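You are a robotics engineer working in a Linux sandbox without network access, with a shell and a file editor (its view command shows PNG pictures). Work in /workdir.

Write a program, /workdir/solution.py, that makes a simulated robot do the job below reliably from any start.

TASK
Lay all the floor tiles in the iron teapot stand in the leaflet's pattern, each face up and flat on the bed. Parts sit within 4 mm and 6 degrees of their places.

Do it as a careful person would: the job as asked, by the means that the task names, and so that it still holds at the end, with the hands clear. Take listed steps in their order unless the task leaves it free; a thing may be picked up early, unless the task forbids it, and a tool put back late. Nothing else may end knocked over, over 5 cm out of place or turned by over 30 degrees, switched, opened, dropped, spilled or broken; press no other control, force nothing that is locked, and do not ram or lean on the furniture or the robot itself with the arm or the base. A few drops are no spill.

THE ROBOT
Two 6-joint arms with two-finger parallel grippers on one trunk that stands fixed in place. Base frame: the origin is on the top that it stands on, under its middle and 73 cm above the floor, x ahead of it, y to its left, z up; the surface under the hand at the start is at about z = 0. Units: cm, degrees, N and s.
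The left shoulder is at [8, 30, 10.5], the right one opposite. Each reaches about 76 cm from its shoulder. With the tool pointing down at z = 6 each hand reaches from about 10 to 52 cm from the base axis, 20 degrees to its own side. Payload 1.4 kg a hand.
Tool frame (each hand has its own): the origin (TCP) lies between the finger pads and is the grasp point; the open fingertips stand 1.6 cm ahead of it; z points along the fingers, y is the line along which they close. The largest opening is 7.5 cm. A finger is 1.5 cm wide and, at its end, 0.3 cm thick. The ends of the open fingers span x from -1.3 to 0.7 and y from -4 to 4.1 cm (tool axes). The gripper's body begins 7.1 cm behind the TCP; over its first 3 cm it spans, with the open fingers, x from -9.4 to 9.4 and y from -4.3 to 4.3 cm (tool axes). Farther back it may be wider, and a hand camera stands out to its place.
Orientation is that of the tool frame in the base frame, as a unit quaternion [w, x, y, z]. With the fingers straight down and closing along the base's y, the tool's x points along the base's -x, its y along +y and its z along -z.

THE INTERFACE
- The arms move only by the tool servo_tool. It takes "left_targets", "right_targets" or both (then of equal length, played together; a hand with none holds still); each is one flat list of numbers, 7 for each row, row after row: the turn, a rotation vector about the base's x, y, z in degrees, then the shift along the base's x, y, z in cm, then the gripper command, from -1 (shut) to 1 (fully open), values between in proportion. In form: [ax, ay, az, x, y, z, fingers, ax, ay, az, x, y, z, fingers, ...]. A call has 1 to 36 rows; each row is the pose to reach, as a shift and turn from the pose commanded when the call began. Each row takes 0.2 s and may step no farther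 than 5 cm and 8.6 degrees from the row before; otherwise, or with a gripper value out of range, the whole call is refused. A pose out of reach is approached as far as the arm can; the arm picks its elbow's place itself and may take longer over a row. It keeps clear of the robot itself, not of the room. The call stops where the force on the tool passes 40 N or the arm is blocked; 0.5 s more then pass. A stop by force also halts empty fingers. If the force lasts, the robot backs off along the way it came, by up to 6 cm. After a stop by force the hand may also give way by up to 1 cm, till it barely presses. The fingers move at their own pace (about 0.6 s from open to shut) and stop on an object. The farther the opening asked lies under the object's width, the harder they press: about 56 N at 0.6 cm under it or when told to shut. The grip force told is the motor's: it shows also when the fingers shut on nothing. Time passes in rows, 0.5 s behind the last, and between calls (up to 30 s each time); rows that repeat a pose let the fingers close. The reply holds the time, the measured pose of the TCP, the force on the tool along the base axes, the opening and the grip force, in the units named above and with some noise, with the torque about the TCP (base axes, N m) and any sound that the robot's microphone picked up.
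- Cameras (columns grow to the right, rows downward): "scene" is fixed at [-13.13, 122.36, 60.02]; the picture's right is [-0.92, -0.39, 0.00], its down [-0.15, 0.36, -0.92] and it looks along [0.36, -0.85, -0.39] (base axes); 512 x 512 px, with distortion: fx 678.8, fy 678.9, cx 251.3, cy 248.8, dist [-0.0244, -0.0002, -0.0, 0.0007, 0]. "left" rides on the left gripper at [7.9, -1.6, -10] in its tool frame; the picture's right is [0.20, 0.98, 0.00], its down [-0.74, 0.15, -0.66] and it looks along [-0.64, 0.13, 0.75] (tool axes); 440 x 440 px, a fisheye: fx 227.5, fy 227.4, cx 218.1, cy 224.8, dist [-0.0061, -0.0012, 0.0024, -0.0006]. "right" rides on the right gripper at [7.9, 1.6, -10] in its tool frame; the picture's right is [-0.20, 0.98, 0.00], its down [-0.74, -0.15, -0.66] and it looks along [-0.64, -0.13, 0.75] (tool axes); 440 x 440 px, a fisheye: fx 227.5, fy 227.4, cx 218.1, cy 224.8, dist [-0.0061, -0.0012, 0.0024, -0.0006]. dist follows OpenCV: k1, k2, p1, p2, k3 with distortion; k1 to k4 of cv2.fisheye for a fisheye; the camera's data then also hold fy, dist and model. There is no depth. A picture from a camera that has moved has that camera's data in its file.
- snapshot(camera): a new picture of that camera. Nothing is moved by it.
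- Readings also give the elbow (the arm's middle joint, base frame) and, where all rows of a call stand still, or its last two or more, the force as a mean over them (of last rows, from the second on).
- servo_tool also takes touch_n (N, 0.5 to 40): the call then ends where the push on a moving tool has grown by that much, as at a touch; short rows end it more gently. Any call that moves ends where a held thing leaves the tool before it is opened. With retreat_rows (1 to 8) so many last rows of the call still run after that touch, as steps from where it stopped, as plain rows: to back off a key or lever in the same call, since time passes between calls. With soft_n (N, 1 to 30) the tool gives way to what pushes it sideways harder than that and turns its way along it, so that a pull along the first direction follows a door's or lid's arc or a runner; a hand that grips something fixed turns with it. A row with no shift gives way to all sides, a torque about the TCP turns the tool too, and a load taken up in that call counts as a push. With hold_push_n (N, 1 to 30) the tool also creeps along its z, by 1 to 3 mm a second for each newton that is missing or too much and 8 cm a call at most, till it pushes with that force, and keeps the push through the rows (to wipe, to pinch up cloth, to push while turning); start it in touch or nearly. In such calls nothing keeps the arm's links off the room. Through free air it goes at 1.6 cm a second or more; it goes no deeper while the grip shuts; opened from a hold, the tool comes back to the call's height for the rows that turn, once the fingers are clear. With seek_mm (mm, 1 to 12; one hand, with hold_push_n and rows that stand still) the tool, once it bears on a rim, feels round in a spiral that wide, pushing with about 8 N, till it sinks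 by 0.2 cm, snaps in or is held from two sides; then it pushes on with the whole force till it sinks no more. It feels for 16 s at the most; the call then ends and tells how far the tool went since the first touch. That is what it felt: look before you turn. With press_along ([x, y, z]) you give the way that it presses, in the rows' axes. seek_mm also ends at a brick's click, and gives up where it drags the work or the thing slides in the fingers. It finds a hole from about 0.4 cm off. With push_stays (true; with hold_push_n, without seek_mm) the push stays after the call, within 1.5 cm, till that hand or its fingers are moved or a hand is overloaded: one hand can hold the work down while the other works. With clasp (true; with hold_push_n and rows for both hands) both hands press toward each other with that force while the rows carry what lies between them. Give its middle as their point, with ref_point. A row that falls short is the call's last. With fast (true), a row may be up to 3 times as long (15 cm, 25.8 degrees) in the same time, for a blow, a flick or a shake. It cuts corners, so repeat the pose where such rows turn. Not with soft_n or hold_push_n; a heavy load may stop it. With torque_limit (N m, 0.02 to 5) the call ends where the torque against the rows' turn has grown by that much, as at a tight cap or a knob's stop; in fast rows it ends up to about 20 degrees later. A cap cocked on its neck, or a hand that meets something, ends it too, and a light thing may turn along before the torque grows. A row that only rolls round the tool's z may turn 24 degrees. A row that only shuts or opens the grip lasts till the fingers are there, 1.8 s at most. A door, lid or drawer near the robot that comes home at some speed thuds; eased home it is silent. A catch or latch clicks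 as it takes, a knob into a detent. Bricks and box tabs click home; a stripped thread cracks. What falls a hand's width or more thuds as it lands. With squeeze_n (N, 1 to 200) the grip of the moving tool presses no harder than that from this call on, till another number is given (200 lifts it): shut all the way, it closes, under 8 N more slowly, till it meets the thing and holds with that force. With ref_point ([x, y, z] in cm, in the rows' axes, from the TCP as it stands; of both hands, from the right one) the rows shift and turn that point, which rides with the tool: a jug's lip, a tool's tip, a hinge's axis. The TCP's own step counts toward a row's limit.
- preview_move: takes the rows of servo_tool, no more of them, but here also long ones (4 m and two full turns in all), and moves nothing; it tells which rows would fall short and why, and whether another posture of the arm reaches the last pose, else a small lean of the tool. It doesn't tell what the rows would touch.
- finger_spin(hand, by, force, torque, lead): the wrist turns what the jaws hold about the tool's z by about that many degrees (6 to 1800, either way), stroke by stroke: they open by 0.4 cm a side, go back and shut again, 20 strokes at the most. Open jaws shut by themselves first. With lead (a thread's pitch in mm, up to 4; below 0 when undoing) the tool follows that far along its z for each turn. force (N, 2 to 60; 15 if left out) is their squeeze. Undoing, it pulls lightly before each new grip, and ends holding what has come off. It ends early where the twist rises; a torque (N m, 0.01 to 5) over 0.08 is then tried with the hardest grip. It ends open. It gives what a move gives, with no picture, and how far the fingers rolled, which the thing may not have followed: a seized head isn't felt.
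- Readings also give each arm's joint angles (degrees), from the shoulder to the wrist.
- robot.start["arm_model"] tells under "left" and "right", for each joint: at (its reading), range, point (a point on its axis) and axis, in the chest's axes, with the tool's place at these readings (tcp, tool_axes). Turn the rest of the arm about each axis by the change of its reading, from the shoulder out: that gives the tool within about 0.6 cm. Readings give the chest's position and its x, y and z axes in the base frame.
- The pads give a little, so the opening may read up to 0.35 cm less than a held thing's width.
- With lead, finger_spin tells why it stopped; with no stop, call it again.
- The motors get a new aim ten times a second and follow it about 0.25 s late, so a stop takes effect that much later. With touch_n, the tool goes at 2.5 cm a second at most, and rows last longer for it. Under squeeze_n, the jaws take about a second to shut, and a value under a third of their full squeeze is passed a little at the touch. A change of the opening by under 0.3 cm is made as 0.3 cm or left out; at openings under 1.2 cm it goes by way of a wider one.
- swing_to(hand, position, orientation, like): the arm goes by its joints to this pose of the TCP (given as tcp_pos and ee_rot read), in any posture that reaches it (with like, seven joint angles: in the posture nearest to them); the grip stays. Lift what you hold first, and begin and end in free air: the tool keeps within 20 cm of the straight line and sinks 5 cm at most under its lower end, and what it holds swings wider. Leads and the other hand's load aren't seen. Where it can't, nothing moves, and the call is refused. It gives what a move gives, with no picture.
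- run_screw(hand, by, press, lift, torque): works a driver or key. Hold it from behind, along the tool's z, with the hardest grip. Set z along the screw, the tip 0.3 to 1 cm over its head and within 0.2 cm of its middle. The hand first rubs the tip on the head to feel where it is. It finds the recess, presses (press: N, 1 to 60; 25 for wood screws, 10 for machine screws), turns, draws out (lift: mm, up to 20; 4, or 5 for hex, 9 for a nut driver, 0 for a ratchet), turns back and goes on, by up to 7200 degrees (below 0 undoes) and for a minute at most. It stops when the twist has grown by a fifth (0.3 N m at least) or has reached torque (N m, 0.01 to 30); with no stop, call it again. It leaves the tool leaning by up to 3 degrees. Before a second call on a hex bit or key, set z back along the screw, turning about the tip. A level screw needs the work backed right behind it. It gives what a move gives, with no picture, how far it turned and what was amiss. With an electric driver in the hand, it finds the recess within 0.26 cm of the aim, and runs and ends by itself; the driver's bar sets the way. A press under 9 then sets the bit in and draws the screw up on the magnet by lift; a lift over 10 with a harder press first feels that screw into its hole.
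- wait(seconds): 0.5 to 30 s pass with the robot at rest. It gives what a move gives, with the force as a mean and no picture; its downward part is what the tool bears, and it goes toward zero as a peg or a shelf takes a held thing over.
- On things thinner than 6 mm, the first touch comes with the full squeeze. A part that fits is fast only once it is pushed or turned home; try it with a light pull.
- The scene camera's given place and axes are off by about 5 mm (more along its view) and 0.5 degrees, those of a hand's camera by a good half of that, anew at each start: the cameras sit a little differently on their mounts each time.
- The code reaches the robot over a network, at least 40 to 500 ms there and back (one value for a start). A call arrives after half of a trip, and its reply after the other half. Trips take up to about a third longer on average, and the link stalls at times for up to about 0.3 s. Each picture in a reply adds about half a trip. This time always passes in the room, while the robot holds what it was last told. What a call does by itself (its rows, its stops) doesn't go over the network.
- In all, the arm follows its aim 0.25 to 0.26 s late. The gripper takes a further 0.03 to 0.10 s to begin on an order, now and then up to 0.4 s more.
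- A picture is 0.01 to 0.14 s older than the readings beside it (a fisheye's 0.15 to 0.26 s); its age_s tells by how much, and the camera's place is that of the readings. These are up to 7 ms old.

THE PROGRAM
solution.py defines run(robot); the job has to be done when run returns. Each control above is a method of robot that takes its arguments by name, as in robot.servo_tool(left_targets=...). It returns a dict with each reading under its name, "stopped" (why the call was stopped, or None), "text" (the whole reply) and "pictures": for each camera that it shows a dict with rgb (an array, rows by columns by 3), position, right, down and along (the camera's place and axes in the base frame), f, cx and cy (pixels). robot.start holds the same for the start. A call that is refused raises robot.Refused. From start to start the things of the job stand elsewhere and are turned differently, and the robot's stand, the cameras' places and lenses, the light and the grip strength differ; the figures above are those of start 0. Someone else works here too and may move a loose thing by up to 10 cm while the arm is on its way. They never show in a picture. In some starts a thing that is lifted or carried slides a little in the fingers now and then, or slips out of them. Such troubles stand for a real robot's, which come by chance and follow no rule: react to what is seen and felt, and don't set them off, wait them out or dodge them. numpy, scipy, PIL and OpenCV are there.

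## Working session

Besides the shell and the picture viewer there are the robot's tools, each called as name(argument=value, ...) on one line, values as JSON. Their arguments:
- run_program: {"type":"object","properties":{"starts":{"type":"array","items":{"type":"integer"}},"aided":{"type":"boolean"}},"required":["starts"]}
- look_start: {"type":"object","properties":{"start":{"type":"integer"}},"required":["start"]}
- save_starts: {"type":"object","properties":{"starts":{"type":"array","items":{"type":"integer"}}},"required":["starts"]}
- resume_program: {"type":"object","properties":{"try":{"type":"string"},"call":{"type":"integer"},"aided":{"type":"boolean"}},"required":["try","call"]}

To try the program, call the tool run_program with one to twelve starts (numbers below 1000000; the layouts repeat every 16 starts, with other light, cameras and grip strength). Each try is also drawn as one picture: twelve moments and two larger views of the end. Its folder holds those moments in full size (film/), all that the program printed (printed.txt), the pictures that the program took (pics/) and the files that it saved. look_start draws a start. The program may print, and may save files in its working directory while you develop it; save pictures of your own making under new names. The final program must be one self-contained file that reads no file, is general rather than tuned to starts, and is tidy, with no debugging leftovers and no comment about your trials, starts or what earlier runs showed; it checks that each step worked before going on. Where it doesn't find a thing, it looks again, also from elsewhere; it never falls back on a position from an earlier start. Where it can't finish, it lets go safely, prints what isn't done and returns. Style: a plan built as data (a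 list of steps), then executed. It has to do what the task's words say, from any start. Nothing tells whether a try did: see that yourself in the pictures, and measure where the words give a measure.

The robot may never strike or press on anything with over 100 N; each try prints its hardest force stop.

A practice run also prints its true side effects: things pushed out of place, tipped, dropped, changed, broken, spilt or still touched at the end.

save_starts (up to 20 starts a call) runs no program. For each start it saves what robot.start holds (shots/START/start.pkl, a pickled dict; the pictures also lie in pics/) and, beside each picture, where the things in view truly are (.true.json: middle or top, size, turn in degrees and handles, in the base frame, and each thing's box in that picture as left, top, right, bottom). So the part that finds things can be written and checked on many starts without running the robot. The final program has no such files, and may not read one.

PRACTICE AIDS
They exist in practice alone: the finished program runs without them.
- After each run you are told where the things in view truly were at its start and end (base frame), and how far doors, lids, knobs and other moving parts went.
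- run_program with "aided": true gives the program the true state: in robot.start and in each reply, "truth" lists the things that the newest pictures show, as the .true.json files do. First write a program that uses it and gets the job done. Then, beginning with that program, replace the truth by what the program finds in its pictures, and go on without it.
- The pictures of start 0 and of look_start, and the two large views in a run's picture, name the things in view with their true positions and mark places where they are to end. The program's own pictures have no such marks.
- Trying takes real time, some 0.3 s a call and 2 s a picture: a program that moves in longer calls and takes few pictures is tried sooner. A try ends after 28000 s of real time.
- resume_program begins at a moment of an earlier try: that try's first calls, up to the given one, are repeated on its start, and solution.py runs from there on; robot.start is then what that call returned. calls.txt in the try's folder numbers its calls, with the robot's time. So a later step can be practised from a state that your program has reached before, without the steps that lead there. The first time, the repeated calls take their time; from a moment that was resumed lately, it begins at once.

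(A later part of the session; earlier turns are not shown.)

```bash
cd /workdir && ls src && cat src/00*.py src/10*.py src/20*.py
```

```text
10_geometry.py
20_things.py
30_arm.py
40_vision.py
50_world.py
60_motion.py
70_choices.py
80_skills.py
90_plan.py
"""Lays the fifteen floor tiles in the iron teapot stand, in the leaflet's pattern and order.

The hands first look over the table. Every picture is matched with models of the tiles and the
stand, and one Kalman filter keeps both their places and the errors of the arms. Tiles out of
reach are fetched. Each tile is then pinched by its upper edge, measured in the fingers, lowered
into its place and checked there.

Lengths are in cm, angles in radians, poses are 4 x 4 matrices.
"""
from collections import Counter
from dataclasses import dataclass, replace
from itertools import islice, product

import cv2
import numpy as np
from numpy.linalg import inv, norm, solve
from scipy import ndimage
from scipy.optimize import minimize
from scipy.spatial import ConvexHull
from scipy.spatial.transform import Rotation

# ------------------------------------------------------------------------------------ geometry

DEG = np.pi / 180
X, Y, Z = np.eye(3)


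def pose(rotation, position):
    result = np.eye(4)
    result[:3, :3], result[:3, 3] = rotation, position
    return result


def shift(vector):
    return pose(np.eye(3), vector)


def turn(vector):
    return pose(cv2.Rodrigues(np.array(vector, float))[0], 0)


def twist(six):
    """The pose made of a shift and a rotation vector."""
    return shift(six[:3]) @ turn(six[3:])


def untwist(frame):
    return np.concatenate([frame[:3, 3], Rotation.from_matrix(frame[:3, :3]).as_rotvec()])


def between(start, end, pace, swing):
    """Poses that lead from one pose to another, in even steps of at most this shift and turn."""
    step = untwist(inv(start) @ end)
    count = int(max(norm(step[:3]) / pace, norm(step[3:]) / swing)) + 1
    return [start @ twist(step * (n + 1) / count) for n in range(count)]


def level(x, y, yaw, z=0.0):
    return shift([x, y, z]) @ turn(yaw * Z)


def flatten(frame):
    """x, y and yaw of a pose that is about level."""
    yaw = np.arctan2(frame[1, 0] - frame[0, 1], frame[0, 0] + frame[1, 1])
    return np.array([frame[0, 3], frame[1, 3], yaw])


def tilt_of(frame):
    return np.arccos(np.clip(frame[2, 2], -1, 1))


def apply(frame, points):
    return points @ frame[:3, :3].T + frame[:3, 3]


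def unit(vectors):
    return vectors / (norm(vectors, axis=-1, keepdims=True) + 1e-12)


def wrap(angle, period=2 * np.pi):
    return (angle + period / 2) % period - period / 2


def bearing(vector):
    return np.arctan2(vector[1], vector[0])


def apart(a, b):
    """The distance between two poses as seen from above."""
    return norm(a[:2, 3] - b[:2, 3])


def is_near(a, b, distance, degrees):
    return apart(a, b) < distance and abs(flatten(inv(a) @ b)[2]) < degrees * DEG


def slope(function, size, step=1e-4):
    """The Jacobian of a function at zero."""
    base = function(np.zeros(size))
    return np.array([function(step * e) - base for e in np.eye(size)]).T / step


def rectangle(length, width):
    return np.array([[-1, -1], [1, -1], [1, 1], [-1, 1]]) * [length / 2, width / 2]


def triangle(base):
    return np.array([[-2, -1], [2, -1], [0, 1]]) * base / 4


def raised(outline, *heights):
    return np.vstack([np.c_[outline, np.full(len(outline), z)] for z in heights])


def placed(outline, frame):
    """An outline as seen from above when it lies at the frame."""
    return apply(frame, raised(outline, 0))[:, :2]


def sides(outline):
    """The ends and the outward normal of each side of an outline."""
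    for a, b in zip(outline, np.roll(outline, -1, 0)):
        yield a, b, np.cross(unit(np.r_[b - a, 0]), Z)


def faces(corners):
    """The planes that bound the convex solid with these corners."""
    return np.unique(ConvexHull(corners).equations.round(5), axis=0)


def outside(planes, points):
    """How far, at least, each point lies outside a convex solid."""
    return (points @ planes[:, :-1].T + planes[:, -1]).max(-1)


def gap(first, second):
    """How far, at least, two convex outlines are apart; below zero where they overlap."""
    def beyond(a, b):
        normals = unit(np.roll(a, -1, 0) - a) @ [[0, -1], [1, 0]]
        return ((b @ normals.T).min(0) - (a * normals).sum(1)).max()
    return max(beyond(first, second), beyond(second, first))


def hides(planes, eye, points, margin):
    """Which of the points a convex solid, grown by the margin, hides from the eye."""
    rate = (points - eye) @ planes[:, :3].T + 1e-9
    when = (margin - planes[:, :3] @ eye - planes[:, 3]) / rate
    enters = np.where(rate < 0, when, 0).max(1, initial=0)
    return enters < np.where(rate > 0, when, 1).min(1, initial=0.997)



# ------------------------------------------------------------------------------------ the things

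THICK, BED, RIM = 1.2, 1.42, 2.1
STAND_OUTSIDE, STAND_INSIDE = rectangle(27.65, 13.25), rectangle(26.1, 11.7)
HANDLES = rectangle(32.9, 7.0)
TABLE, GREEN, WARM, LIGHT, DARK, BLUE, OTHER = range(7)  # what a pixel's colour looks like


class Edges:
    """Points along a thing's edges, with the normals of the two faces that meet there."""

    def __init__(self, lines):
        rows = [(a + at * unit(b - a), unit(b - a), first, second, weight, number)
                for number, (a, b, first, second, weight) in enumerate(lines)
                for at in np.linspace(0.25, norm(b - a) - 0.25, int(6 + 1.5 * norm(b - a)))]
        self.points, self.along, self.first, self.second, self.weight, self.line = map(
            np.array, zip(*rows))
        self.column = np.unique(self.points[:, :2].round(3), axis=0, return_inverse=True)[1].ravel()


def wall_edges(outline, low, high, low_weight):
    for a, b, normal in sides(outline):
        yield np.r_[a, high], np.r_[b, high], Z, normal, 1.0
        yield np.r_[a, low], np.r_[b, low], normal, normal, low_weight


@dataclass(eq=False)
class Kind:
    """A kind of thing. Its tone is its brightness, warmth and greenness beside the table."""
    name: str
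    outline: np.ndarray
    period: float
    colour: int
    tone: tuple
    height: float = THICK
    edges: Edges = None

    def __post_init__(self):
        self.radius = norm(self.outline, axis=1).max()
        self.corners = raised(self.outline, 0, self.height)
        self.solid = faces(self.corners)
        self.edges = self.edges or Edges(wall_edges(self.outline, 0.05, self.height - 0.03, 0.5))
        self.inset = self.edges.points - 0.25 * self.edges.second if self.height == THICK else None
        self.border = self.edges.points[self.edges.weight == 1]
        self.ring = np.vstack([np.linspace([*a, 0], [*b, 0], int(norm(b - a)) + 3) + 1.5 * normal
                               for a, b, normal in sides(self.outline)])
        grid = np.mgrid[-1:1:12j, -1:1:12j].reshape(2, -1).T * self.outline.max(0)
        self.top = raised(grid[outside(faces(self.outline), grid) < -0.25], self.height)

    def turned_like(self, frame, other):
        """Of the poses that look the same as the frame, the one nearest to the other."""
        yaw = flatten(inv(frame) @ other)[2]
        return frame @ level(0, 0, yaw - wrap(yaw, self.period))


STAND = Kind("stand", STAND_OUTSIDE, np.pi, GREEN, (-0.08, -0.02, 0.12), RIM,
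             Edges([*wall_edges(STAND_OUTSIDE, 0.95, 2.06, 0.2),
                    *wall_edges(STAND_INSIDE[::-1], BED, 2.06, 0.2)]))
LONG = Kind("long border", rectangle(21.5, 2.1), np.pi, WARM, (-0.43, 0.49, -0.09))
SHORT = Kind("short border", rectangle(11.5, 2.1), np.pi, WARM, (0.17, 0.6, 0.12))
SMALL = Kind("small triangle", triangle(4.9), 2 * np.pi, LIGHT, (0.39, 0.11, 0.02))
LARGE = Kind("large triangle", triangle(6.9), 2 * np.pi, DARK, (-0.68, 0.0, -0.04))
RED_FLOWER = Kind("red flower", rectangle(4.98, 4.98), np.pi / 2, WARM, (-0.12, 0.78, -0.06))
BLUE_FLOWER = Kind("blue flower", rectangle(4.98, 4.98), np.pi / 2, BLUE, (0.05, -0.25, 0.0))
TILES = (LONG, SHORT, SMALL, RED_FLOWER, LARGE, BLUE_FLOWER)
RIM_PARTS = [np.array([a, b, d, c])
             for (a, b, _), (c, d, _) in zip(sides(STAND_OUTSIDE), sides(STAND_INSIDE))]
RIM_SOLIDS = [faces(raised(part, 0.95, 2.0)) for part in RIM_PARTS]
# The stand as seen from above: outlines with their heights.
RELIEF = [(STAND_OUTSIDE, BED), *((part, RIM) for part in RIM_PARTS),
          *((rectangle(2.7, 7.0) + [x, 0], RIM) for x in (-15.1, 15.1))]
STAND_SOLIDS = [faces(raised(outline, 0, top)) for outline, top in RELIEF]

# The leaflet leans back from its front edge, which is its x axis. The wall is behind its foot.
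LEAFLET = np.array([[x, y, z] for x in (-21, 21) for y, z in [(0, 0), (15.3, 26.5), (19.3, 0)]])
LEAFLET_PICTURES = np.array(list(product((-13.2, 0, 13.3), (0.16, 0.44, 0.73))))

# Tiles are set this far outward of their places, to leave room for those that follow.
LEEWAY = {LONG: (0, 0.04), SHORT: (0.04, 0), SMALL: (0.11, 0.09), RED_FLOWER: (0.11, 0),
          LARGE: (0.07, 0.1), BLUE_FLOWER: (0, 0)}


@dataclass(eq=False)
class Slot:
    """A tile's place in the stand."""
    kind: Kind
    x: float
    y: float
    degrees: float

    def __post_init__(self):
        self.pose = level(self.x, self.y, self.degrees * DEG, BED)
        self.aim = shift([*np.sign([self.x, self.y]) * LEEWAY[self.kind], 0]) @ self.pose
        self.mouth = RIM if self.kind in (LONG, SHORT) else BED + THICK  # the top of its surround

    def __str__(self):
        return f"{self.kind.name} at ({self.x}, {self.y})"


PATTERN = [
    Slot(LONG, 0, 4.7, 0), Slot(LONG, 0, -4.7, 0),
    Slot(SHORT, 11.9, 0, 90), Slot(SHORT, -11.9, 0, 90),
    Slot(SMALL, 9.885, 2.685, -45), Slot(SMALL, 9.885, -2.685, -135),
    Slot(SMALL, -9.885, 2.685, 45), Slot(SMALL, -9.885, -2.685, 135),
    Slot(RED_FLOWER, 7.2, 0, 45), Slot(RED_FLOWER, -7.2, 0, 45),
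    Slot(LARGE, 3.6, 1.82, 180), Slot(LARGE, 3.6, -1.82, 0),
    Slot(LARGE, -3.6, 1.82, 180), Slot(LARGE, -3.6, -1.82, 0),
    Slot(BLUE_FLOWER, 0, 0, 45),
]
NEEDED = Counter(slot.kind for slot in PATTERN)
cat: 'src/00*.py': No such file or directory
```

```bash
cd /workdir && cat src/30*.py src/40*.py
```

```text
# ------------------------------------------------------------------------------------ the arms

# The hand's frame lies between the fingertips. With the fingers down its z is up and its x points
# away from the camera; the fingers close along its y.
TCP_TO_HAND = shift([0.12, 0, 1.23]) @ turn(np.pi * Y)
WRIST_TO_HAND = shift([4.4, 0, 16.6]) @ TCP_TO_HAND
SHOULDER_OUT, UPPER_ARM, FOREARM, FOREARM_BEND, WRIST = 2.0, 26.4, 25.224, 13.76 * DEG, 7.41
JOINT_LOW = np.array([-145, -85, 24, -86, 5, -115]) * DEG
JOINT_HIGH = np.array([170, 115, 170, 86, 175, 115]) * DEG
SHOULDER, SIDEWAYS = np.eye(6)[1], np.eye(6)[[0, 3, 5]]  # the joints that make the last small moves
OPEN = 7.5
# Cuts through a finger: height, least and greatest x, inner and outer y beyond half the opening.
FINGER = [(0.0, -0.59, 0.59, -0.05, 0.19), (2.7, -0.65, 2.91, 0.04, 0.64),
          (6.77, -0.63, 6.41, 0.18, 2.35), (8.5, -0.73, 6.6, 0.18, 2.35)]


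class Trouble(Exception):
    """A step did not go as planned."""


class NoWay(Trouble):
    """A move was not begun, for want of reach or room."""


def finger_cuts(opening, side):
    return np.array([[[x, side * (y + opening / 2), z] for x, y in product((x0, x1), (y0, y1))]
                     for z, x0, x1, y0, y1 in FINGER])


def loads(q):
    """The pull of the arm's own weight on each joint, roughly."""
    upper, fore, tool = np.sin(np.cumsum(q[1:4]) - [0, FOREARM_BEND, 0])
    return np.array([0, upper + 0.8 * fore + 0.2 * tool, fore + 0.3 * tool, tool, np.cos(q[4]), q[5]])


def stiction(q):
    """How far each joint's friction lets it trail its aim."""
    return ([0.35, 0.2, 0.2, 0.55, 0.55, 0.75] + abs(loads(q)) * [0, 0.85, 0.63, 0.9, 0, 0]) * DEG


class Arm:
    """One arm as its motors know it: kinematics, readings and the pose last commanded."""

    def __init__(self, robot, name, side):
        self.robot, self.name, self.side = robot, name, side
        self.base = np.array([6.0, 30.0 * side, 10.49])
        self.read(robot.start)
        self.aim = self.hand(self.joints)
        self.grip, self.parked = OPEN, self.posture(-60 * DEG, 17, 12)
        picture = robot.start["pictures"][name]
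        axes = Rotation.from_matrix(np.array([picture[axis] for axis in ("right", "down", "along")]).T)
        self.mount = inv(self.aim) @ pose(axes.as_matrix(), picture["position"])

    def links(self, q):
        """The frames of the shoulder, the elbow, the two wrist joints and the hand."""
        shoulder = (shift(self.base) @ turn(-self.side * q[0] * Z) @ shift(SHOULDER_OUT * X)
                    @ turn(q[1] * Y))
        elbow = shoulder @ shift(UPPER_ARM * Z) @ turn((q[2] - FOREARM_BEND) * Y)
        pitch = elbow @ shift(FOREARM * Z) @ turn((q[3] + FOREARM_BEND) * Y)
        wrist = pitch @ shift(WRIST * Z)
        hand = (wrist @ turn(self.side * (np.pi / 2 - q[4]) * X) @ turn(-self.side * q[5] * Z)
                @ WRIST_TO_HAND)
        return np.array([shoulder, elbow, pitch, wrist, hand])

    def hand(self, q):
        return self.links(q)[-1]

    def solve(self, hand):
        """The joint angles for a pose of the hand; NaN where it is out of reach."""
        wrist = hand @ inv(WRIST_TO_HAND)
        x, y, z = wrist[:3, 3] - self.base
        heading = np.arctan2(y, x)
        local = turn(-heading * Z) @ wrist
        pitch = np.arctan2(local[0, 2], local[2, 2]) % (2 * np.pi)
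        out, up = np.hypot(x, y) - SHOULDER_OUT - WRIST * np.sin(pitch), z - WRIST * np.cos(pitch)
        cosine = (out ** 2 + up ** 2 - UPPER_ARM ** 2 - FOREARM ** 2) / (2 * UPPER_ARM * FOREARM)
        if abs(cosine) > 1:
            return np.full(6, np.nan)
        bend = np.arccos(cosine)
        lift = np.arctan2(out, up) - np.arctan2(FOREARM * np.sin(bend), UPPER_ARM + FOREARM * cosine)
        return np.array([-self.side * heading, lift, bend + FOREARM_BEND,
                         pitch - lift - bend - FOREARM_BEND,
                         np.pi / 2 + self.side * np.arcsin(np.clip(local[1, 2], -1, 1)),
                         -self.side * np.arctan2(local[1, 0], local[1, 1])])

    def posture(self, heading, out, up, tilt=0.0, roll=0.0):
        """Joint angles by the first joint's angle, the wrist's reach and the fingertips' height."""
        hand = level(*self.base[:2], -self.side * heading) @ shift([out, 0, up + 17.83])
        q = self.solve(hand @ turn((np.pi - tilt) * Y) @ WRIST_TO_HAND)
        return np.r_[q[:5], roll]

    def own_room(self, q):
        """How much nearer the camera and the wrist may come to the upper arm."""
        shoulder, _, _, wrist, hand = self.links(q)
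        camera = (inv(shoulder) @ hand @ self.mount)[:2, 3]
        return min(norm(camera) - 7.3, apart(wrist, shift(self.base)) + 0.4 * max(hand[2, 3], 6) - 20.4)

    def read(self, reply):
        """Takes the joint angles from a reply, refined by its finer reading of the position."""
        q = np.delete(reply[f"{self.name}_joint angles"], 2) * DEG

        def tcp(change):
            return (self.hand(q + change) @ inv(TCP_TO_HAND))[:3, 3]
        rates = slope(tcp, 6)
        miss = reply[f"{self.name}_tcp_pos"] - tcp(0)
        self.joints = q + rates.T @ solve(rates @ rates.T + 400 * np.eye(3), miss)
        self.opening = reply[f"{self.name}_gripper_width"]

    def commanded(self):
        q = self.solve(self.aim)
        return self.joints if np.isnan(q).any() else q

    def drive(self):
        """Which way each joint is being driven, from -1 to 1."""
        return np.clip((self.commanded() - self.joints) / stiction(self.joints), -1, 1) ** 3

    def play(self, hands, **options):
        """Plays poses of the hand as rows of servo_tool."""
        hands = [hand for ends in zip([self.aim, *hands], hands)
                 for hand in between(*ends, 4.7, 8.5 * DEG)]
        for first in range(0, len(hands), 36):
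            start, rows = self.aim @ inv(TCP_TO_HAND), []
            for hand in hands[first:first + 36]:
                tcp = hand @ inv(TCP_TO_HAND)
                rows += [*untwist(tcp @ inv(start))[3:] / DEG, *(tcp - start)[:3, 3],
                         2 * self.grip / OPEN - 1]
            targets = {f"{self.name}_targets": [float(value) for value in rows]}
            try:
                reply = self.robot.servo_tool(**targets, **options)
            except self.robot.Refused as refusal:
                raise Trouble(f"the {self.name} arm refused to move: {refusal}") from refusal
            self.read(reply)
            self.aim = hand
            if reply["stopped"] or "out of reach" in reply["text"]:
                self.aim = self.hand(self.joints)
                raise Trouble(f"the {self.name} arm stopped: {reply['stopped'] or 'it fell short'}")

    def rock(self, q, joints=(1, 1, -1, 1, 1, 1)):
        """Rocks joints about q, less and less, so that they don't stick short of it."""
        ends = [q + stiction(q) * joints * size * (-1) ** n
                for n, size in enumerate(np.linspace(1.45, 0.6, 13))]
        self.play([self.hand(end) for end in [q, *np.repeat(ends, 2, axis=0), q]])

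    def set_fingers(self, opening, **options):
        self.grip = float(np.clip(opening, 0, OPEN))
        self.play([self.aim] * 2, **options)



# ------------------------------------------------------------------------------------ pictures

PIXEL_NOISE = 0.35
LENS_CIRCLE, GRIPPER_ROW = 226, 300  # the part of a picture that shows the room
UPPER_ARM_SHELL = faces(raised(rectangle(7, 7.4), -4, UPPER_ARM))
FINGER_EDGES = Edges((cuts[a], cuts[b], Z, Z, 1.0)
                     for cuts in (finger_cuts(OPEN, side).reshape(-1, 3) for side in (1, -1))
                     for a, b in [(0, 2), (1, 5), (2, 6), (5, 9)])


def sample(image, pixels, method=cv2.INTER_NEAREST):
    grid = pixels.reshape(len(pixels), -1, 2).astype(np.float32)
    return cv2.remap(image, grid, None, method).reshape(pixels.shape[:-1] + image.shape[2:])


def blur(image, sigma):
    return cv2.GaussianBlur(image.astype(np.float32), (0, 0), sigma)


def paint(image, pixels, value, margin=0):
    """Fills the convex hull of the pixels."""
    hull = cv2.convexHull((pixels * 16).astype(np.int32))
    cv2.fillConvexPoly(image, hull, value, shift=4)
    if margin:
        cv2.polylines(image, [hull], True, value, 2 * margin, shift=4)
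    return image


class Lens:
    """A hand camera's fisheye."""

    def __init__(self, picture):
        self.focal = np.array([picture["f"], picture["fy"]])
        self.centre = np.array([picture["cx"], picture["cy"]])
        self.bend = np.polynomial.Polynomial([1, *picture["dist"]])
        offsets = np.indices(picture["rgb"].shape[1::-1]).T - self.centre
        angle = radius = norm(offsets / self.focal, axis=2, keepdims=True)
        for _ in range(4):
            angle = radius / self.bend(angle ** 2)
        self.rays = np.dstack([unit(offsets / self.focal) * np.sin(angle), np.cos(angle)])
        self.clear = (norm(offsets, axis=2) < LENS_CIRCLE).astype(np.uint8)
        self.clear[GRIPPER_ROW:] = self.clear[:4] = self.clear[:, :4] = self.clear[:, -4:] = 0

    def project(self, points):
        angle = np.arctan2(norm(points[..., :2], axis=-1, keepdims=True), points[..., 2:])
        radius = angle * self.bend(np.minimum(angle ** 2, 2))
        return unit(points[..., :2]) * radius * self.focal + self.centre


@dataclass
class Sighting:
    """A thing's pose before the camera, and how the misfit of its edges grows away from it."""
    pose: np.ndarray
    curvature: np.ndarray
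    pull: np.ndarray
    support: float
    doubt: float


class View:
    """A picture from a hand, with the arm's readings at that moment."""

    def __init__(self, arm, lens, rgb):
        self.arm, self.joints, self.drive, self.opening = arm, arm.joints, arm.drive(), arm.opening
        self.lens, self.rgb = lens, rgb.astype(np.float32)
        self.grain = np.median(norm(np.diff(self.rgb, axis=1), axis=2)[lens.clear[:, 1:] > 0])
        self.camera = self.clear = self.tone = self.colours = None

    def place(self, camera, mount):
        """Sets the camera's pose, masks the arm and sorts the pixels by colour."""
        self.camera, self.clear = camera, self.lens.clear.copy()
        for side, cut in product((1, -1), range(3)):
            corners = finger_cuts(self.opening, side)[cut:cut + 2].reshape(-1, 3)
            paint(self.clear, self.lens.project(apply(inv(mount), corners)), 0, 4)
        shoulder, *_, hand = self.arm.links(self.joints)
        eye = inv(shoulder) @ hand @ mount
        ahead = apply(eye, 30 * self.lens.rays.reshape(-1, 3))
        self.clear[hides(UPPER_ARM_SHELL, eye[:3, 3], ahead, 0).reshape(self.clear.shape)] = 0
        red, green, blue = np.moveaxis(np.log(blur(self.rgb, 0.8) + 8), 2, 0)
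        tone = np.dstack([(red + green + blue) / 3, red - blue, green - (red + blue) / 2])
        self.tone = tone - self.table_tone(tone)
        bright, warm, green = np.moveaxis(self.tone, 2, 0)
        blue = cv2.morphologyEx(self.clear * (warm < -0.16), cv2.MORPH_CLOSE, np.ones((9, 9)))
        self.colours = np.select(
            [ndimage.binary_fill_holes(blue), warm > 0.24, (green > 0.06) & (bright < 0.15),
             bright > 0.11, bright < -0.42, abs(warm) < 0.12],
            [BLUE, WARM, GREEN, LIGHT, DARK, TABLE], OTHER).astype(np.uint8)

    def table_tone(self, tone):
        """The tone that the bare table has, or would have, at each pixel."""
        coarse, rays = blur(tone, 1.5)[::4, ::4], self.lens.rays[::4, ::4]
        down = np.maximum(-rays @ self.camera[2, :3], 0.01)
        rough = cv2.morphologyEx(coarse, cv2.MORPH_GRADIENT, np.ones((3, 3))).max(2)
        calm = ((rough < 0.07) & (self.clear[::4, ::4] > 0) & (self.camera[2, 3] / down < 80)
                & (abs(coarse[..., 1]) < 0.45) & (coarse[..., 0] > 4.2))
        areas = (4 / self.lens.focal[0] * self.camera[2, 3]) ** 2 / down ** 3
        patches, count = ndimage.label(calm)
        wide = [patches == n for n in range(1, count + 1) if areas[patches == n].sum() > 50]
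        tones = np.array([np.median(coarse[patch], axis=0) for patch in wide]).reshape(-1, 3)
        merits = [np.log(patch.sum()) - 30 * abs(green) - 4 * abs(warm)
                  for patch, (_, warm, green) in zip(wide, tones)]
        if not wide:
            return np.median(coarse[self.clear[::4, ::4] > 0], axis=0)
        main = tones[np.argmax(merits)]
        bare = np.any(np.array(wide)[(abs(tones - main) < [0.3, 0.1, 0.04]).all(1)], axis=0)
        sums = np.dstack([coarse - main, np.ones(bare.shape)]) * bare[..., None]
        sums = blur(sums, 3) + 0.03 * blur(sums, 15)
        return main + cv2.resize(sums[..., :3] / (sums[..., 3:] + 1e-6), tone.shape[1::-1])

    def pixels(self, points):
        return self.lens.project(apply(inv(self.camera), points))

    def shows(self, points, blockers=()):
        """Which of the points, given before the camera, are in sight."""
        seen = sample(self.clear, self.lens.project(points)) > 0
        for frame, solid, margin in blockers:
            seen &= ~hides(solid, inv(frame)[:3, 3], apply(inv(frame), points), margin)
        return seen

    def trace(self, edges, frame, blockers):
        """The edge points in sight: index, pixel, outward normal and its rate with the pose."""
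        eye = unit(inv(frame)[:3, 3] - edges.points)
        facing = np.maximum((eye * edges.first).sum(1), (eye * edges.second).sum(1)) > 0.03
        index = np.flatnonzero(facing & self.shows(apply(frame, edges.points), blockers))
        points = edges.points[index]
        pixels = self.lens.project(apply(frame, points))
        ahead = self.lens.project(apply(frame, points + 0.01 * edges.along[index]))
        normals = unit(ahead - pixels) @ [[0, 1], [-1, 0]]
        rates = slope(lambda six: (self.lens.project(apply(frame @ twist(six), points))
                                   * normals).sum(1), 6)
        return index, pixels, normals, rates

    def contrast(self, pixels, normals, reach, own):
        """The change of colour across each edge point, and whether the thing's own colour ends there."""
        steps = np.arange(-reach - 1.5, reach + 0.6, 0.5)
        across = pixels[:, None] + steps[:, None] * normals[:, None]
        aside = normals[:, None] @ [[0, 1], [-1, 0]]
        colours = sum(sample(self.rgb, across + n * aside, cv2.INTER_CUBIC) for n in (-1, 0, 1)) / 3
        change = norm(colours[:, 4:] - colours[:, 2:-2], axis=2)
        away = np.nan_to_num(norm(colours - own[:, None], axis=2))
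        ends = np.where(away[:, 4:] < away[:, 2:-2], 0.1, 1) / (1 + (away[:, :-4] / (12 + 0.1 * change)) ** 2)
        return steps[3:-1], change, np.maximum(ends, 0.1)

    def doubt(self, edges, frame, spread):
        """By how many pixels the edges may well be off."""
        rates = self.trace(edges, frame, ())[3]
        return np.sqrt(((rates @ spread) * rates).sum(1).max(initial=0))

    def narrowed(self, edges, frame, spread):
        """What is left of a pose's spread once its edges are known to within a pixel or two."""
        rates = self.trace(edges, frame, ())[3]
        return inv(inv(spread) + rates.T @ rates / (2 * len(rates) + 1))

    def search(self, edges, frame, spread, doubt, blockers, own):
        """Finds the edges from afar, by drawing poses from an ever narrower cloud."""
        index, pixels, normals, rates = self.trace(edges, frame, blockers)
        if doubt < 1 or len(index) < 10:
            return np.zeros(6)
        steps, change, ends = self.contrast(pixels, normals, int(3 * doubt + 2), own(frame, index))
        sharp = change - ndimage.grey_opening(change, size=(1, 11))
        merit = sharp / (sharp + 7) * (ends if doubt < 4 else 1)
        random, mean, cloud = np.random.default_rng(0), np.zeros(6), spread
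        for width in np.geomspace(doubt + 1, 1, 11):
            smooth = ndimage.gaussian_filter1d(merit, width, axis=1)
            tries = random.multivariate_normal(mean, cloud, 800, method="cholesky")
            bins = np.clip(np.rint(2 * (tries @ rates.T - steps[0])).astype(int), 0, len(steps) - 1)
            scores = (smooth[np.arange(len(index)), bins].sum(1)
                      - 0.2 * ((tries @ inv(spread)) * tries).sum(1))
            best = tries[np.argsort(-scores)[:50]]
            mean, cloud = best.mean(0), (best - mean).T @ (best - mean) / 42
        return mean

    def fit(self, edges, start, spread, blockers=(), inset=None, faintest=1):
        """Fits a thing's edges to the picture. Its own colour shows at the inset points."""
        def own(frame, index):
            if inset is None:
                return np.full((len(index), 3), np.nan)
            colours = sample(self.rgb, self.lens.project(apply(frame, inset[index])))
            return np.where(edges.weight[index, None] == 1, colours, np.nan)

        doubt = self.doubt(edges, start, spread)
        if doubt > 40:
            return None
        moved = self.search(edges, start, spread, doubt, blockers, own)
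        moved += self.search(edges, start @ twist(moved), spread / 9, doubt / 3, blockers, own)
        for width in (2.0, 1.4, 1.2):
            frame = start @ twist(moved)
            index, pixels, normals, rates = self.trace(edges, frame, blockers)
            if len(index) < 10:
                return None
            offsets, strength, ends = nearest_peaks(*self.contrast(pixels, normals, 4, own(frame, index)), width)
            line = edges.line[index]
            crowd = np.bincount(line, minlength=1)[line]
            worth = edges.weight[index] * ends * strength / (strength + 10) * np.minimum(3 / crowd, 0.5)
            step = np.zeros(6)
            for _ in range(6):
                misfit = offsets - rates @ step
                weighted = rates.T * worth / (PIXEL_NOISE * (1 + (misfit / (0.6 * width)) ** 2)) ** 2
                step = solve(weighted @ rates + inv(spread), weighted @ offsets - solve(spread, moved))
            moved = moved + step
        columns = edges.column[index]
        found = columns[(abs(misfit) < 1) & (strength > 1.5 * self.grain + faintest)]
        support = np.average(np.isin(columns, found),
                             weights=np.minimum(crowd ** -0.5, 0.35) / np.bincount(columns)[columns])
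        return Sighting(frame, weighted @ rates, weighted @ offsets, support, doubt)

    def match(self, kind, votes, floor):
        """The level pose in which a thing of this kind covers the pixels that vote for it most."""
        eye, height = self.camera[:3, 3], floor + kind.height
        rays = self.lens.rays[votes == 1] @ self.camera[:3, :3].T
        middle = eye[:2] + np.median(rays[:, :2] / rays[:, 2:], axis=0) * (height - eye[2])
        cell = kind.radius / 24
        grid = middle + cell * np.mgrid[-64:65, -64:65].T
        votes = sample(np.float32(votes),
                       self.pixels(np.dstack([grid, np.full((129, 129), height)])), cv2.INTER_LINEAR)
        foot = (eye[:2] - middle) * kind.height / (eye[2] - floor) / cell
        found = []
        for yaw in np.linspace(0, kind.period, 36, endpoint=False):
            face, whole = np.zeros((2, 89, 89), np.float32)
            for outline in (kind.outline, HANDLES) if kind is STAND else (kind.outline,):
                top = outline @ level(0, 0, yaw)[:2, :2].T / cell + 44
                paint(face, top, 1)
                paint(whole, np.vstack([top, top + foot]), 1)
            scores = (cv2.matchTemplate(votes.clip(0), whole + 0.3 * face, cv2.TM_CCORR)
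                      + cv2.matchTemplate(votes.clip(None, 0), face + 0.3 * whole, cv2.TM_CCORR))
            _, score, _, (column, row) = cv2.minMaxLoc(scores)
            found.append((score, *grid[row + 44, column + 44], yaw))
        return level(*max(found)[1:], floor)


def nearest_peaks(steps, change, favour, width):
    """For each row, the place, height and favour of a strong peak near its middle."""
    inner, rows = change[:, 1:-1], np.arange(len(change))
    peaks = (inner >= change[:, :-2]) & (inner > change[:, 2:]) & (inner > 3)
    merit = change / (change + 10) * favour * np.exp(-0.5 * (steps / width) ** 2)
    best = (peaks * merit[:, 1:-1]).argmax(1)
    before, peak, after = (change[rows, best + n] * peaks[rows, best] for n in range(3))
    place = steps[best + 1] + 0.25 * (after - before) / (2 * peak - before - after + 1e-6)
    return place, peak, favour[rows, best + 1]
```

```bash
cd /workdir && cat src/50*.py
```

```text
# ------------------------------------------------------------------------------------ the world

def doubts(across, up, tilt, yaw):
    """Standard deviations of a pose, given in cm and degrees."""
    return np.array([across, across, up, tilt * DEG, tilt * DEG, yaw * DEG])


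# An arm's errors: camera mount, base, and each joint's offset, sag, backlash and passing wobble.
WOBBLE = np.array([0.07, 0.06, 0.06, 0.1, 0.1, 0.15]) * DEG
ARM_USUAL = np.r_[np.zeros(18), 0, 0.4, 0.1, 1.0, 0.5, 0, 0.1, 0.05, 0.03, 0.06, 0.09, 0.19,
                  np.zeros(6)] * DEG
ARM_DOUBT = np.r_[doubts(0.35, 0.6, 0.4, 0.4), doubts(0.15, 0.4, 0.7, 0.1),
                  np.array([1, 1, 1.2, 2.5, 2.5, 4]) * DEG, np.full(6, 0.5 * DEG), np.full(6, 0.04 * DEG), WOBBLE]
MODEL_DOUBT = doubts(0.01, 0.02, 0.15, 0.05)
LYING = doubts(5.0, 0.005, 0.02, 40)
# How far a thing may have moved since it was last seen, and how much better it has to fit for that.
MOVES = [(0.0, 0.0), (0.15, 0.06), (0.4, 0.12), (0.9, 0.2)]
IN_FINGERS = np.array([1, 0.1, 1, 0.15, 0.4, 0.1])
CLOSE_UP = 28  # a picture from as near as this overrules what was known


@dataclass(eq=False)
class Thing:
    """A tile or the stand. Its pose is kept relative to what bears it: table, stand or arm."""
    kind: Kind
    part: np.ndarray
    bearer: object = None
    anchor: np.ndarray = None
    trust: int = 0
    seen_in: View = None
    nearest: float = np.inf


class World:
    """What is known of the things and of the arms' errors, kept in one Kalman filter."""

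    def __init__(self, robot, arms):
        self.robot, self.arms = robot, arms
        self.lenses = {arm: Lens(robot.start["pictures"][arm.name]) for arm in arms}
        self.parts = {arm: np.arange(36) + 36 * n for n, arm in enumerate(arms)}
        self.last_joints = {arm: arm.joints for arm in arms}
        self.start_afresh()

    def start_afresh(self):
        self.state, self.spread = np.tile(ARM_USUAL, 2), np.diag(np.tile(ARM_DOUBT, 2) ** 2)
        self.things, self.leaflet, self.belief, self.counted = [], None, 1.0, False

    @property
    def stand(self):
        stands = [thing for thing in self.things if thing.kind is STAND]
        return max(stands, key=lambda thing: thing.trust, default=None)

    @property
    def tiles(self):
        return [thing for thing in self.things if thing.kind is not STAND]

    @property
    def laid(self):
        return [tile for tile in self.tiles if isinstance(tile.bearer, Thing)]

    def held(self, arm):
        return next((tile for tile in self.tiles if tile.bearer is arm), None)

    def loose(self, kind=None):
        return [tile for tile in self.tiles
                if not tile.bearer and tile.trust > 1 and kind in (None, tile.kind)]

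    def missing(self):
        return NEEDED - Counter(tile.kind for tile in self.tiles if tile.trust > 1)

    def is_doubtful(self, tile):
        surplus = sum(other.kind is tile.kind for other in self.tiles) > NEEDED[tile.kind]
        return tile in self.things and (tile.trust < 3 or (surplus and not tile.bearer))

    def goal(self, tile, place):
        """The pose of a tile at a place in the stand."""
        return tile.kind.turned_like(self.pose(self.stand) @ place, self.pose(tile))

    def tile_in(self, slot):
        return next((tile for tile in self.laid if tile.kind is slot.kind
                     and apart(self.pose(tile), self.goal(tile, slot.pose)) < 1.8), None)

    def lies_right(self, slot, distance, degrees):
        tile = self.tile_in(slot)
        return tile and is_near(self.pose(tile), self.goal(tile, slot.pose), distance, degrees)

    def hand(self, arm, q=None, drive=0.0, change=0.0):
        """The true pose of a hand: as it stands, or at the joint angles q."""
        if q is None:
            q, drive = arm.joints, arm.drive()
        _, base, offset, sag, backlash, wobble = (self.state + change)[self.parts[arm]].reshape(6, 6)
        true = q + offset + sag * loads(q) - backlash * drive + wobble
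        return shift(arm.base) @ twist(base) @ shift(-arm.base) @ arm.hand(true)

    def mount(self, arm, change=0.0):
        return arm.mount @ twist((self.state + change)[self.parts[arm][:6]])

    def camera(self, view, change=0.0):
        return self.hand(view.arm, view.joints, view.drive, change) @ self.mount(view.arm, change)

    def pose(self, thing, change=0.0):
        local = thing.anchor @ twist((self.state + change)[thing.part])
        if isinstance(thing.bearer, Arm):
            return self.hand(thing.bearer, change=change) @ local
        return self.pose(thing.bearer, change) @ local if thing.bearer else local

    def put(self, thing, frame, doubt, bearer=None):
        """Starts afresh with a thing's pose."""
        self.state[thing.part] = self.spread[thing.part] = self.spread[:, thing.part] = 0
        thing.bearer, thing.anchor = bearer, np.eye(4)
        thing.anchor = inv(self.pose(thing)) @ frame
        self.loosen(thing, doubt)

    def loosen(self, thing, doubt):
        self.spread[thing.part, thing.part] += doubt ** 2

    def stir(self):
        """Allows for the stand and the laid tiles having been touched."""
        self.loosen(self.stand, doubts(0.02, 0, 0, 0.07))
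        for tile in self.laid:
            self.loosen(tile, doubts(0.06, 0, 0, 3 / tile.kind.radius))

    def forget(self, thing):
        self.things = [other for other in self.things if other is not thing]

    def new_thing(self, kind):
        taken = {thing.part[0] for thing in self.things}
        first = next(n for n in range(72, len(self.state) + 6, 6) if n not in taken)
        if first == len(self.state):
            self.state, self.spread = np.pad(self.state, (0, 6)), np.pad(self.spread, (0, 6))
        return Thing(kind, first + np.arange(6))

    def rates(self, predict, parts, frame):
        """How a predicted pose, seen from the frame, changes with the filter's numbers."""
        index, rates = np.unique(np.concatenate(parts)), np.zeros((6, len(self.state)))

        def moved(part):
            return untwist(inv(frame) @ predict(np.bincount(index, part, len(self.state))))
        rates[:, index] = slope(moved, len(index))
        return rates

    def spread_of(self, rates):
        return rates @ self.spread @ rates.T + np.diag(MODEL_DOUBT ** 2)

    def weigh(self, seen, predicted, spread):
        """The step that a sighting asks for and the certainty that it adds; None if it can't be."""
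        miss = untwist(inv(seen.pose) @ predicted)
        curvature, pull = self.belief * seen.curvature, self.belief * seen.pull
        gain = inv(np.eye(6) + curvature @ spread)
        step = gain @ (pull - curvature @ miss)
        left = miss + spread @ step
        surprise = step @ spread @ step + left @ curvature @ left - 2 * pull @ left
        return (step, gain @ curvature) if surprise < 30 else None

    def update(self, rates, step, certainty):
        reach = self.spread @ rates.T
        self.state += reach @ step
        self.spread -= reach @ certainty @ reach.T
        self.spread = (self.spread + self.spread.T) / 2

    def blockers(self, view, thing):
        """The solids that may hide part of a thing, posed before the camera."""
        found, place = [], self.pose(thing)
        for other in self.things:
            frame = self.pose(other)
            if other is not thing and (other.bearer is view.arm or apart(frame, place)
                                       < thing.kind.radius + other.kind.radius + 4):
                solids = RIM_SOLIDS if other.kind is STAND else [other.kind.solid]
                margin = 0.2 if other.bearer is view.arm else -0.02
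                found += [(inv(view.camera) @ frame, solid, margin) for solid in solids]
        return found

    def sight(self, view, thing, start=None):
        """Tries to make out a thing in a picture, where it is thought to be or at start."""
        def predict(change):
            return inv(self.camera(view, change)) @ self.pose(thing, change)
        kind, blockers, predicted = thing.kind, self.blockers(view, thing), predict(0.0)
        parts = [self.parts[view.arm], thing.part, getattr(thing.bearer, "part", thing.part)]
        rates = self.rates(predict, parts, predicted if start is None else start)
        spread, distance, found = self.spread_of(rates), norm(predicted[:3, 3]), []
        if start is not None:
            guess = view.narrowed(kind.edges, start, spread + np.diag(LYING ** 2))
            guess, moves = guess + np.diag(doubts(0.04 * kind.outline.max(), 0, 0, 2) ** 2), MOVES[:1]
        elif thing.bearer or view.doubt(kind.edges, predicted, spread) < max(5, 150 / distance):
            guess, moves = spread, MOVES if self.counted and distance < CLOSE_UP else MOVES[:1]
        else:
            return False
        play = IN_FINGERS if thing.bearer is view.arm else doubts(1, 0, 0, 45 / kind.radius)
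        for move, handicap in moves:
            more = np.diag((move * play) ** 2)
            seen = view.fit(kind.edges, predicted if start is None else start, guess + more, blockers,
                            kind.inset, faintest=1 if thing.bearer or kind is STAND else 4)
            lesson = seen and self.weigh(seen, predicted, spread + more)
            if lesson:
                found.append((seen.support - handicap, move, seen, lesson))
                if seen.support > 0.9:
                    break
        if not found:
            return False
        _, move, seen, lesson = max(found, key=lambda fit: fit[0])
        if move:
            needed = 0.85
        elif start is not None:
            needed = 0.72 if thing.trust else 0.8
        else:
            needed = self.support_needed(view, thing, seen)
        if seen.support < needed or not self.looks_like(view, thing, seen, blockers):
            return False
        self.loosen(thing, move * play)
        self.update(rates, *lesson)
        thing.seen_in, thing.trust, view.camera = view, thing.trust + 1, self.camera(view)
        thing.nearest = min(thing.nearest, distance)
        return True

    def support_needed(self, view, thing, seen):
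        """The share of a thing's edges that has to show where they were expected."""
        if thing.kind is STAND or thing in self.laid:
            return min(0.6 + 0.04 * seen.doubt, 0.72)
        in_shade = apart(self.mount(view.arm) @ seen.pose, np.eye(4)) < 1.5 and view.opening < 5.3
        return 0.45 if thing.bearer or in_shade else 0.85

    @staticmethod
    def looks_like(view, thing, seen, blockers):
        """Whether what lies within the fitted edges has the thing's colour."""
        kind, top = thing.kind, apply(seen.pose, thing.kind.top)
        pixels = view.lens.project(top[view.shows(top, blockers)])
        if not pixels.size:
            return False
        unclear = norm(seen.pose[:3, 3]) < 17 or np.median(sample(view.rgb, pixels).max(1)) > 248
        if kind is STAND or (thing.trust and unclear):  # in the hand's shade, or overexposed
            return True
        tone = sample(view.tone, pixels).mean(0)
        misses = {other: norm((tone - other.tone) * [1, 1.3, 3]) for other in (STAND, *TILES)}
        plain = thing.trust or np.mean(sample(view.colours, pixels) == kind.colour) > 0.65
        return plain and misses[kind] < min(misses.values()) + 0.12

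    def picture(self, arm):
        return View(arm, self.lenses[arm], self.robot.snapshot(camera=arm.name)["pictures"][arm.name]["rgb"])

    def look(self, arm):
        view = self.picture(arm)
        self.study(view)
        return view

    def learn(self, views):
        """Learns the arms' errors and the things' places from the first pictures."""
        self.start_afresh()
        for view in views[1::3]:
            self.find_fingers(view)
        self.belief = 0.05
        for arm in self.arms:
            self.calibrate([view for view in views if view.arm is arm])
        for view in views:
            self.study(view)
        if not self.stand:
            raise Trouble("the stand isn't to be seen")
        self.find_leaflet(views)
        self.belief, self.things = 1.0, [self.stand]
        for view in views:
            self.study(view)

    def calibrate(self, views):
        """Studies an arm's pictures in several orders, as a false find at the outset misleads."""
        before, outcomes = (self.state, self.spread), []
        for first in (2, 3, 5, 9):
            self.state, self.spread, self.things = *map(np.copy, before), []
            for view in views[first:] + views[:first] + views[first:first + 1]:
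                self.study(view)
            sightings = sum(thing.trust for thing in self.things if thing.trust > 2)
            outcomes.append((sightings, self.state, self.spread))
        _, self.state, self.spread = max(outcomes, key=lambda outcome: outcome[0])
        self.things = []

    def study(self, view):
        """Updates the known things from a picture, adds new ones and forgets those that are gone."""
        arm, wobble = view.arm, self.parts[view.arm][-6:]
        kept = 0.9 * np.exp(-norm(view.joints - self.last_joints[arm]) / (25 * DEG))
        self.last_joints[arm] = view.joints
        self.state[wobble] *= kept
        self.spread[wobble] *= kept
        self.spread[:, wobble] *= kept
        self.spread[wobble, wobble] += (1 - kept ** 2) * WOBBLE ** 2
        view.place(self.camera(view), self.mount(arm))
        for thing in sorted(self.things, key=lambda thing: (
                thing.bearer is not arm, thing.kind is not STAND, apart(self.pose(thing), view.camera))):
            if self.top_colours(view, thing).size > 0.15 * len(thing.kind.top):
                self.sight(view, thing)
        self.discover(view)
        for thing in self.things:
            if thing.seen_in is not view and not thing.bearer:
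                colours, whole = self.top_colours(view, thing), len(thing.kind.top)
                if thing.kind is not STAND and (colours == TABLE).sum() > 0.7 * whole:
                    close = apart(self.pose(thing), view.camera) < CLOSE_UP
                    thing.trust = 0 if close else thing.trust - 1
                thing.trust -= thing.trust < 3 and len(colours) == whole
        self.things = [thing for thing in self.things if thing.trust > 0]

    def top_colours(self, view, thing):
        """The colours that a picture shows where a thing's top should be in sight."""
        top = apply(inv(view.camera) @ self.pose(thing), thing.kind.top)
        shown = view.shows(top)
        if shown.any():
            shown = view.shows(top, self.blockers(view, thing) if thing.kind is not STAND else ())
        return sample(view.colours, view.lens.project(top))[shown]

    def unexplained(self, view):
        """The part of a picture that shows none of the tiles made out in it."""
        rest = view.clear.copy()
        for tile in self.tiles:
            if tile.seen_in is view or tile.bearer is view.arm:
                for z in np.linspace(-THICK, 0, 4):
                    border = view.pixels(apply(self.pose(tile), tile.kind.border + z * Z))
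                    cv2.fillPoly(rest, [np.rint(border).astype(np.int32)], 0)
        return cv2.erode(rest, np.ones((3, 3)))

    def discover(self, view):
        """Looks for a thing in each patch of colour that no known thing explains."""
        down = np.maximum(-view.lens.rays @ view.camera[2, :3], 0.01)
        areas = ((view.camera[2, 3] - THICK) / view.lens.focal[0]) ** 2 / down ** 3
        near = (view.camera[2, 3] / down < 85) & (down > 0.33)
        for kind in (STAND, *TILES):
            if not self.wants(view, kind):
                continue
            rest, size = self.unexplained(view), ConvexHull(kind.outline).volume
            patches, count = ndimage.label(ndimage.binary_opening(
                (view.colours == kind.colour) & near & (rest > 0)))
            sizes = ndimage.sum(areas, patches, np.arange(count) + 1) / size
            fringes = ndimage.grey_dilation(patches, 13) * (patches == 0) * view.clear
            bare = ndimage.sum((view.colours == TABLE) - 0.2, fringes, np.arange(count) + 1) > 0
            for number in np.flatnonzero(bare & (sizes > (0.1 if kind is STAND else 0.35)) & (sizes < 5)) + 1:
                others = (view.colours != TABLE) * 1.3 - 1 if kind is STAND else -1
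                self.adopt(view, kind, view.match(kind, np.where(patches == number, 1, others) * rest, 0.0))

    def shows_stand(self, view):
        return self.stand and (self.stand.seen_in is view or sum(tile.seen_in is view for tile in self.laid) > 1)

    def wants(self, view, kind):
        """Whether a thing of this kind may be somewhere in a picture where none is known."""
        if kind is STAND:
            return not self.shows_stand(view)
        return not self.counted or kind in self.missing() or any(
            tile.kind is kind and not tile.bearer and tile.seen_in is not view
            and apart(self.pose(tile), view.camera) < 1.5 * CLOSE_UP
            and self.top_colours(view, tile).size for tile in self.tiles)

    def adopt(self, view, kind, frame):
        """Takes a find for a known thing that lies near it, or else for a new one."""
        start = inv(view.camera) @ frame
        rings = apply(start, np.array([kind.ring, kind.ring + kind.height * Z]))
        around = sample(view.colours, view.lens.project(rings))[:, view.shows(rings[0])]
        bare = (around == TABLE).any(0)
        if bare.sum() < max(0.35 * len(kind.ring), 0.55 * len(bare)) or not self.on_open_table(frame, view):
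            return
        for thing in sorted(self.things, key=lambda thing: apart(self.pose(thing), frame)):
            if thing.kind is kind and thing.seen_in is not view and apart(self.pose(thing), frame) < 6:
                if self.sight(view, thing, inv(view.camera) @ kind.turned_like(frame, self.pose(thing))):
                    return
        rivals = [other for other in self.things if not other.bearer
                  and gap(self.outline(other), placed(kind.outline, frame)) < -0.6]
        if any(other.seen_in is view or norm(start[:3, 3]) > max(other.nearest, CLOSE_UP)
               or (other.kind is STAND and other.trust > 2) for other in rivals if kind is not STAND):
            return
        if any(other.seen_in is view and other.kind is STAND for other in rivals):
            return
        thing = self.new_thing(kind)
        known = next((other for other in rivals if other.kind is kind), None)
        self.put(thing, kind.turned_like(frame, self.pose(known)) if known else frame, LYING)
        before, self.things = self.things, [other for other in self.things if other not in rivals]
        if not self.sight(view, thing, inv(view.camera) @ self.pose(thing)):
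            self.things = before
        elif known:  # it has been moved, along with what it bears
            known.part, known.anchor, known.seen_in = thing.part, thing.anchor, view
            known.nearest = thing.nearest
            self.things.append(known)
        else:
            self.things.append(thing)

    def on_open_table(self, frame, view):
        """Whether a place is off the robot's feet, the stand's handles and the leaflet."""
        point = frame[None, :3, 3] + THICK * Z
        if any(apart(frame, shift(foot)) < 6.5 for foot in [0 * X, *(arm.base for arm in self.arms)]):
            return False
        if self.stand and self.stand.trust > 1:
            local = apply(inv(self.pose(self.stand)), point)[:, :2]
            if abs(local[0, 0]) > 12 and outside(faces(HANDLES), local)[0] < 0:
                return False
        return self.leaflet is None or not hides(faces(apply(self.leaflet, LEAFLET)),
                                                 view.camera[:3, 3], point, 1.5)[0]

    def find_leaflet(self, views):
        """Finds the leaflet, behind the stand, by its white paper and its nine pictures."""
        spots = np.array(list(product(np.arange(-23, 24, 2.0), np.arange(-0.09, 0.88, 0.06))))
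        paper = ((abs(spots[:, 0]) < 21) & (spots[:, 1] > 0)
                 & (abs(spots[:, None] - LEAFLET_PICTURES) > [5.5, 0.085]).any(2).all(1))
        points = np.c_[spots[:, 0], 15.3 * spots[:, 1], 26.5 * spots[:, 1], np.ones(len(spots))]
        best = self.pose(self.stand)
        best = best @ level(0, 0, np.pi * (best[:2, 1] @ best[:2, 3] < 0)) @ shift(22 * Y)
        for view in views:
            view.camera = self.camera(view)
        views = sorted(views, key=lambda view: -view.shows(points @ (inv(view.camera) @ best)[:3].T).sum())
        for steps in np.array([[2.4, 2.2, 6 * DEG], [0.3, 0.4, 1 * DEG]]):
            frames = np.array([best @ level(*steps * n)
                               for n in product(range(-9, 10), range(-6, 7), range(-5, 6))])
            cloud, scores = points @ frames[:, :3].transpose(0, 2, 1), 0
            for view in views[:5]:
                white = blur(view.clear * (2.0 * (view.colours == LIGHT) - 1), steps[0] + 1)
                scores += sample(white, view.pixels(cloud)) @ (paper - paper.mean()) / len(paper)
            best = frames[scores.argmax()]
        self.leaflet_score = scores.max()
        self.leaflet = best if scores.max() > 0.2 else None

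    def outline(self, thing):
        return placed(thing.kind.outline, self.pose(thing))

    def find_fingers(self, view):
        """Learns where the camera sits on the hand from the outline of the open fingers."""
        view.clear = view.lens.clear
        predicted = inv(self.mount(view.arm))
        rates = self.rates(lambda change: inv(self.mount(view.arm, change)),
                           [self.parts[view.arm][:6]], predicted)
        seen = view.fit(FINGER_EDGES, predicted, self.spread_of(rates))
        lesson = seen and seen.support > 0.7 and self.weigh(seen, predicted, self.spread_of(rates))
        if lesson:
            self.update(rates, *lesson)
```

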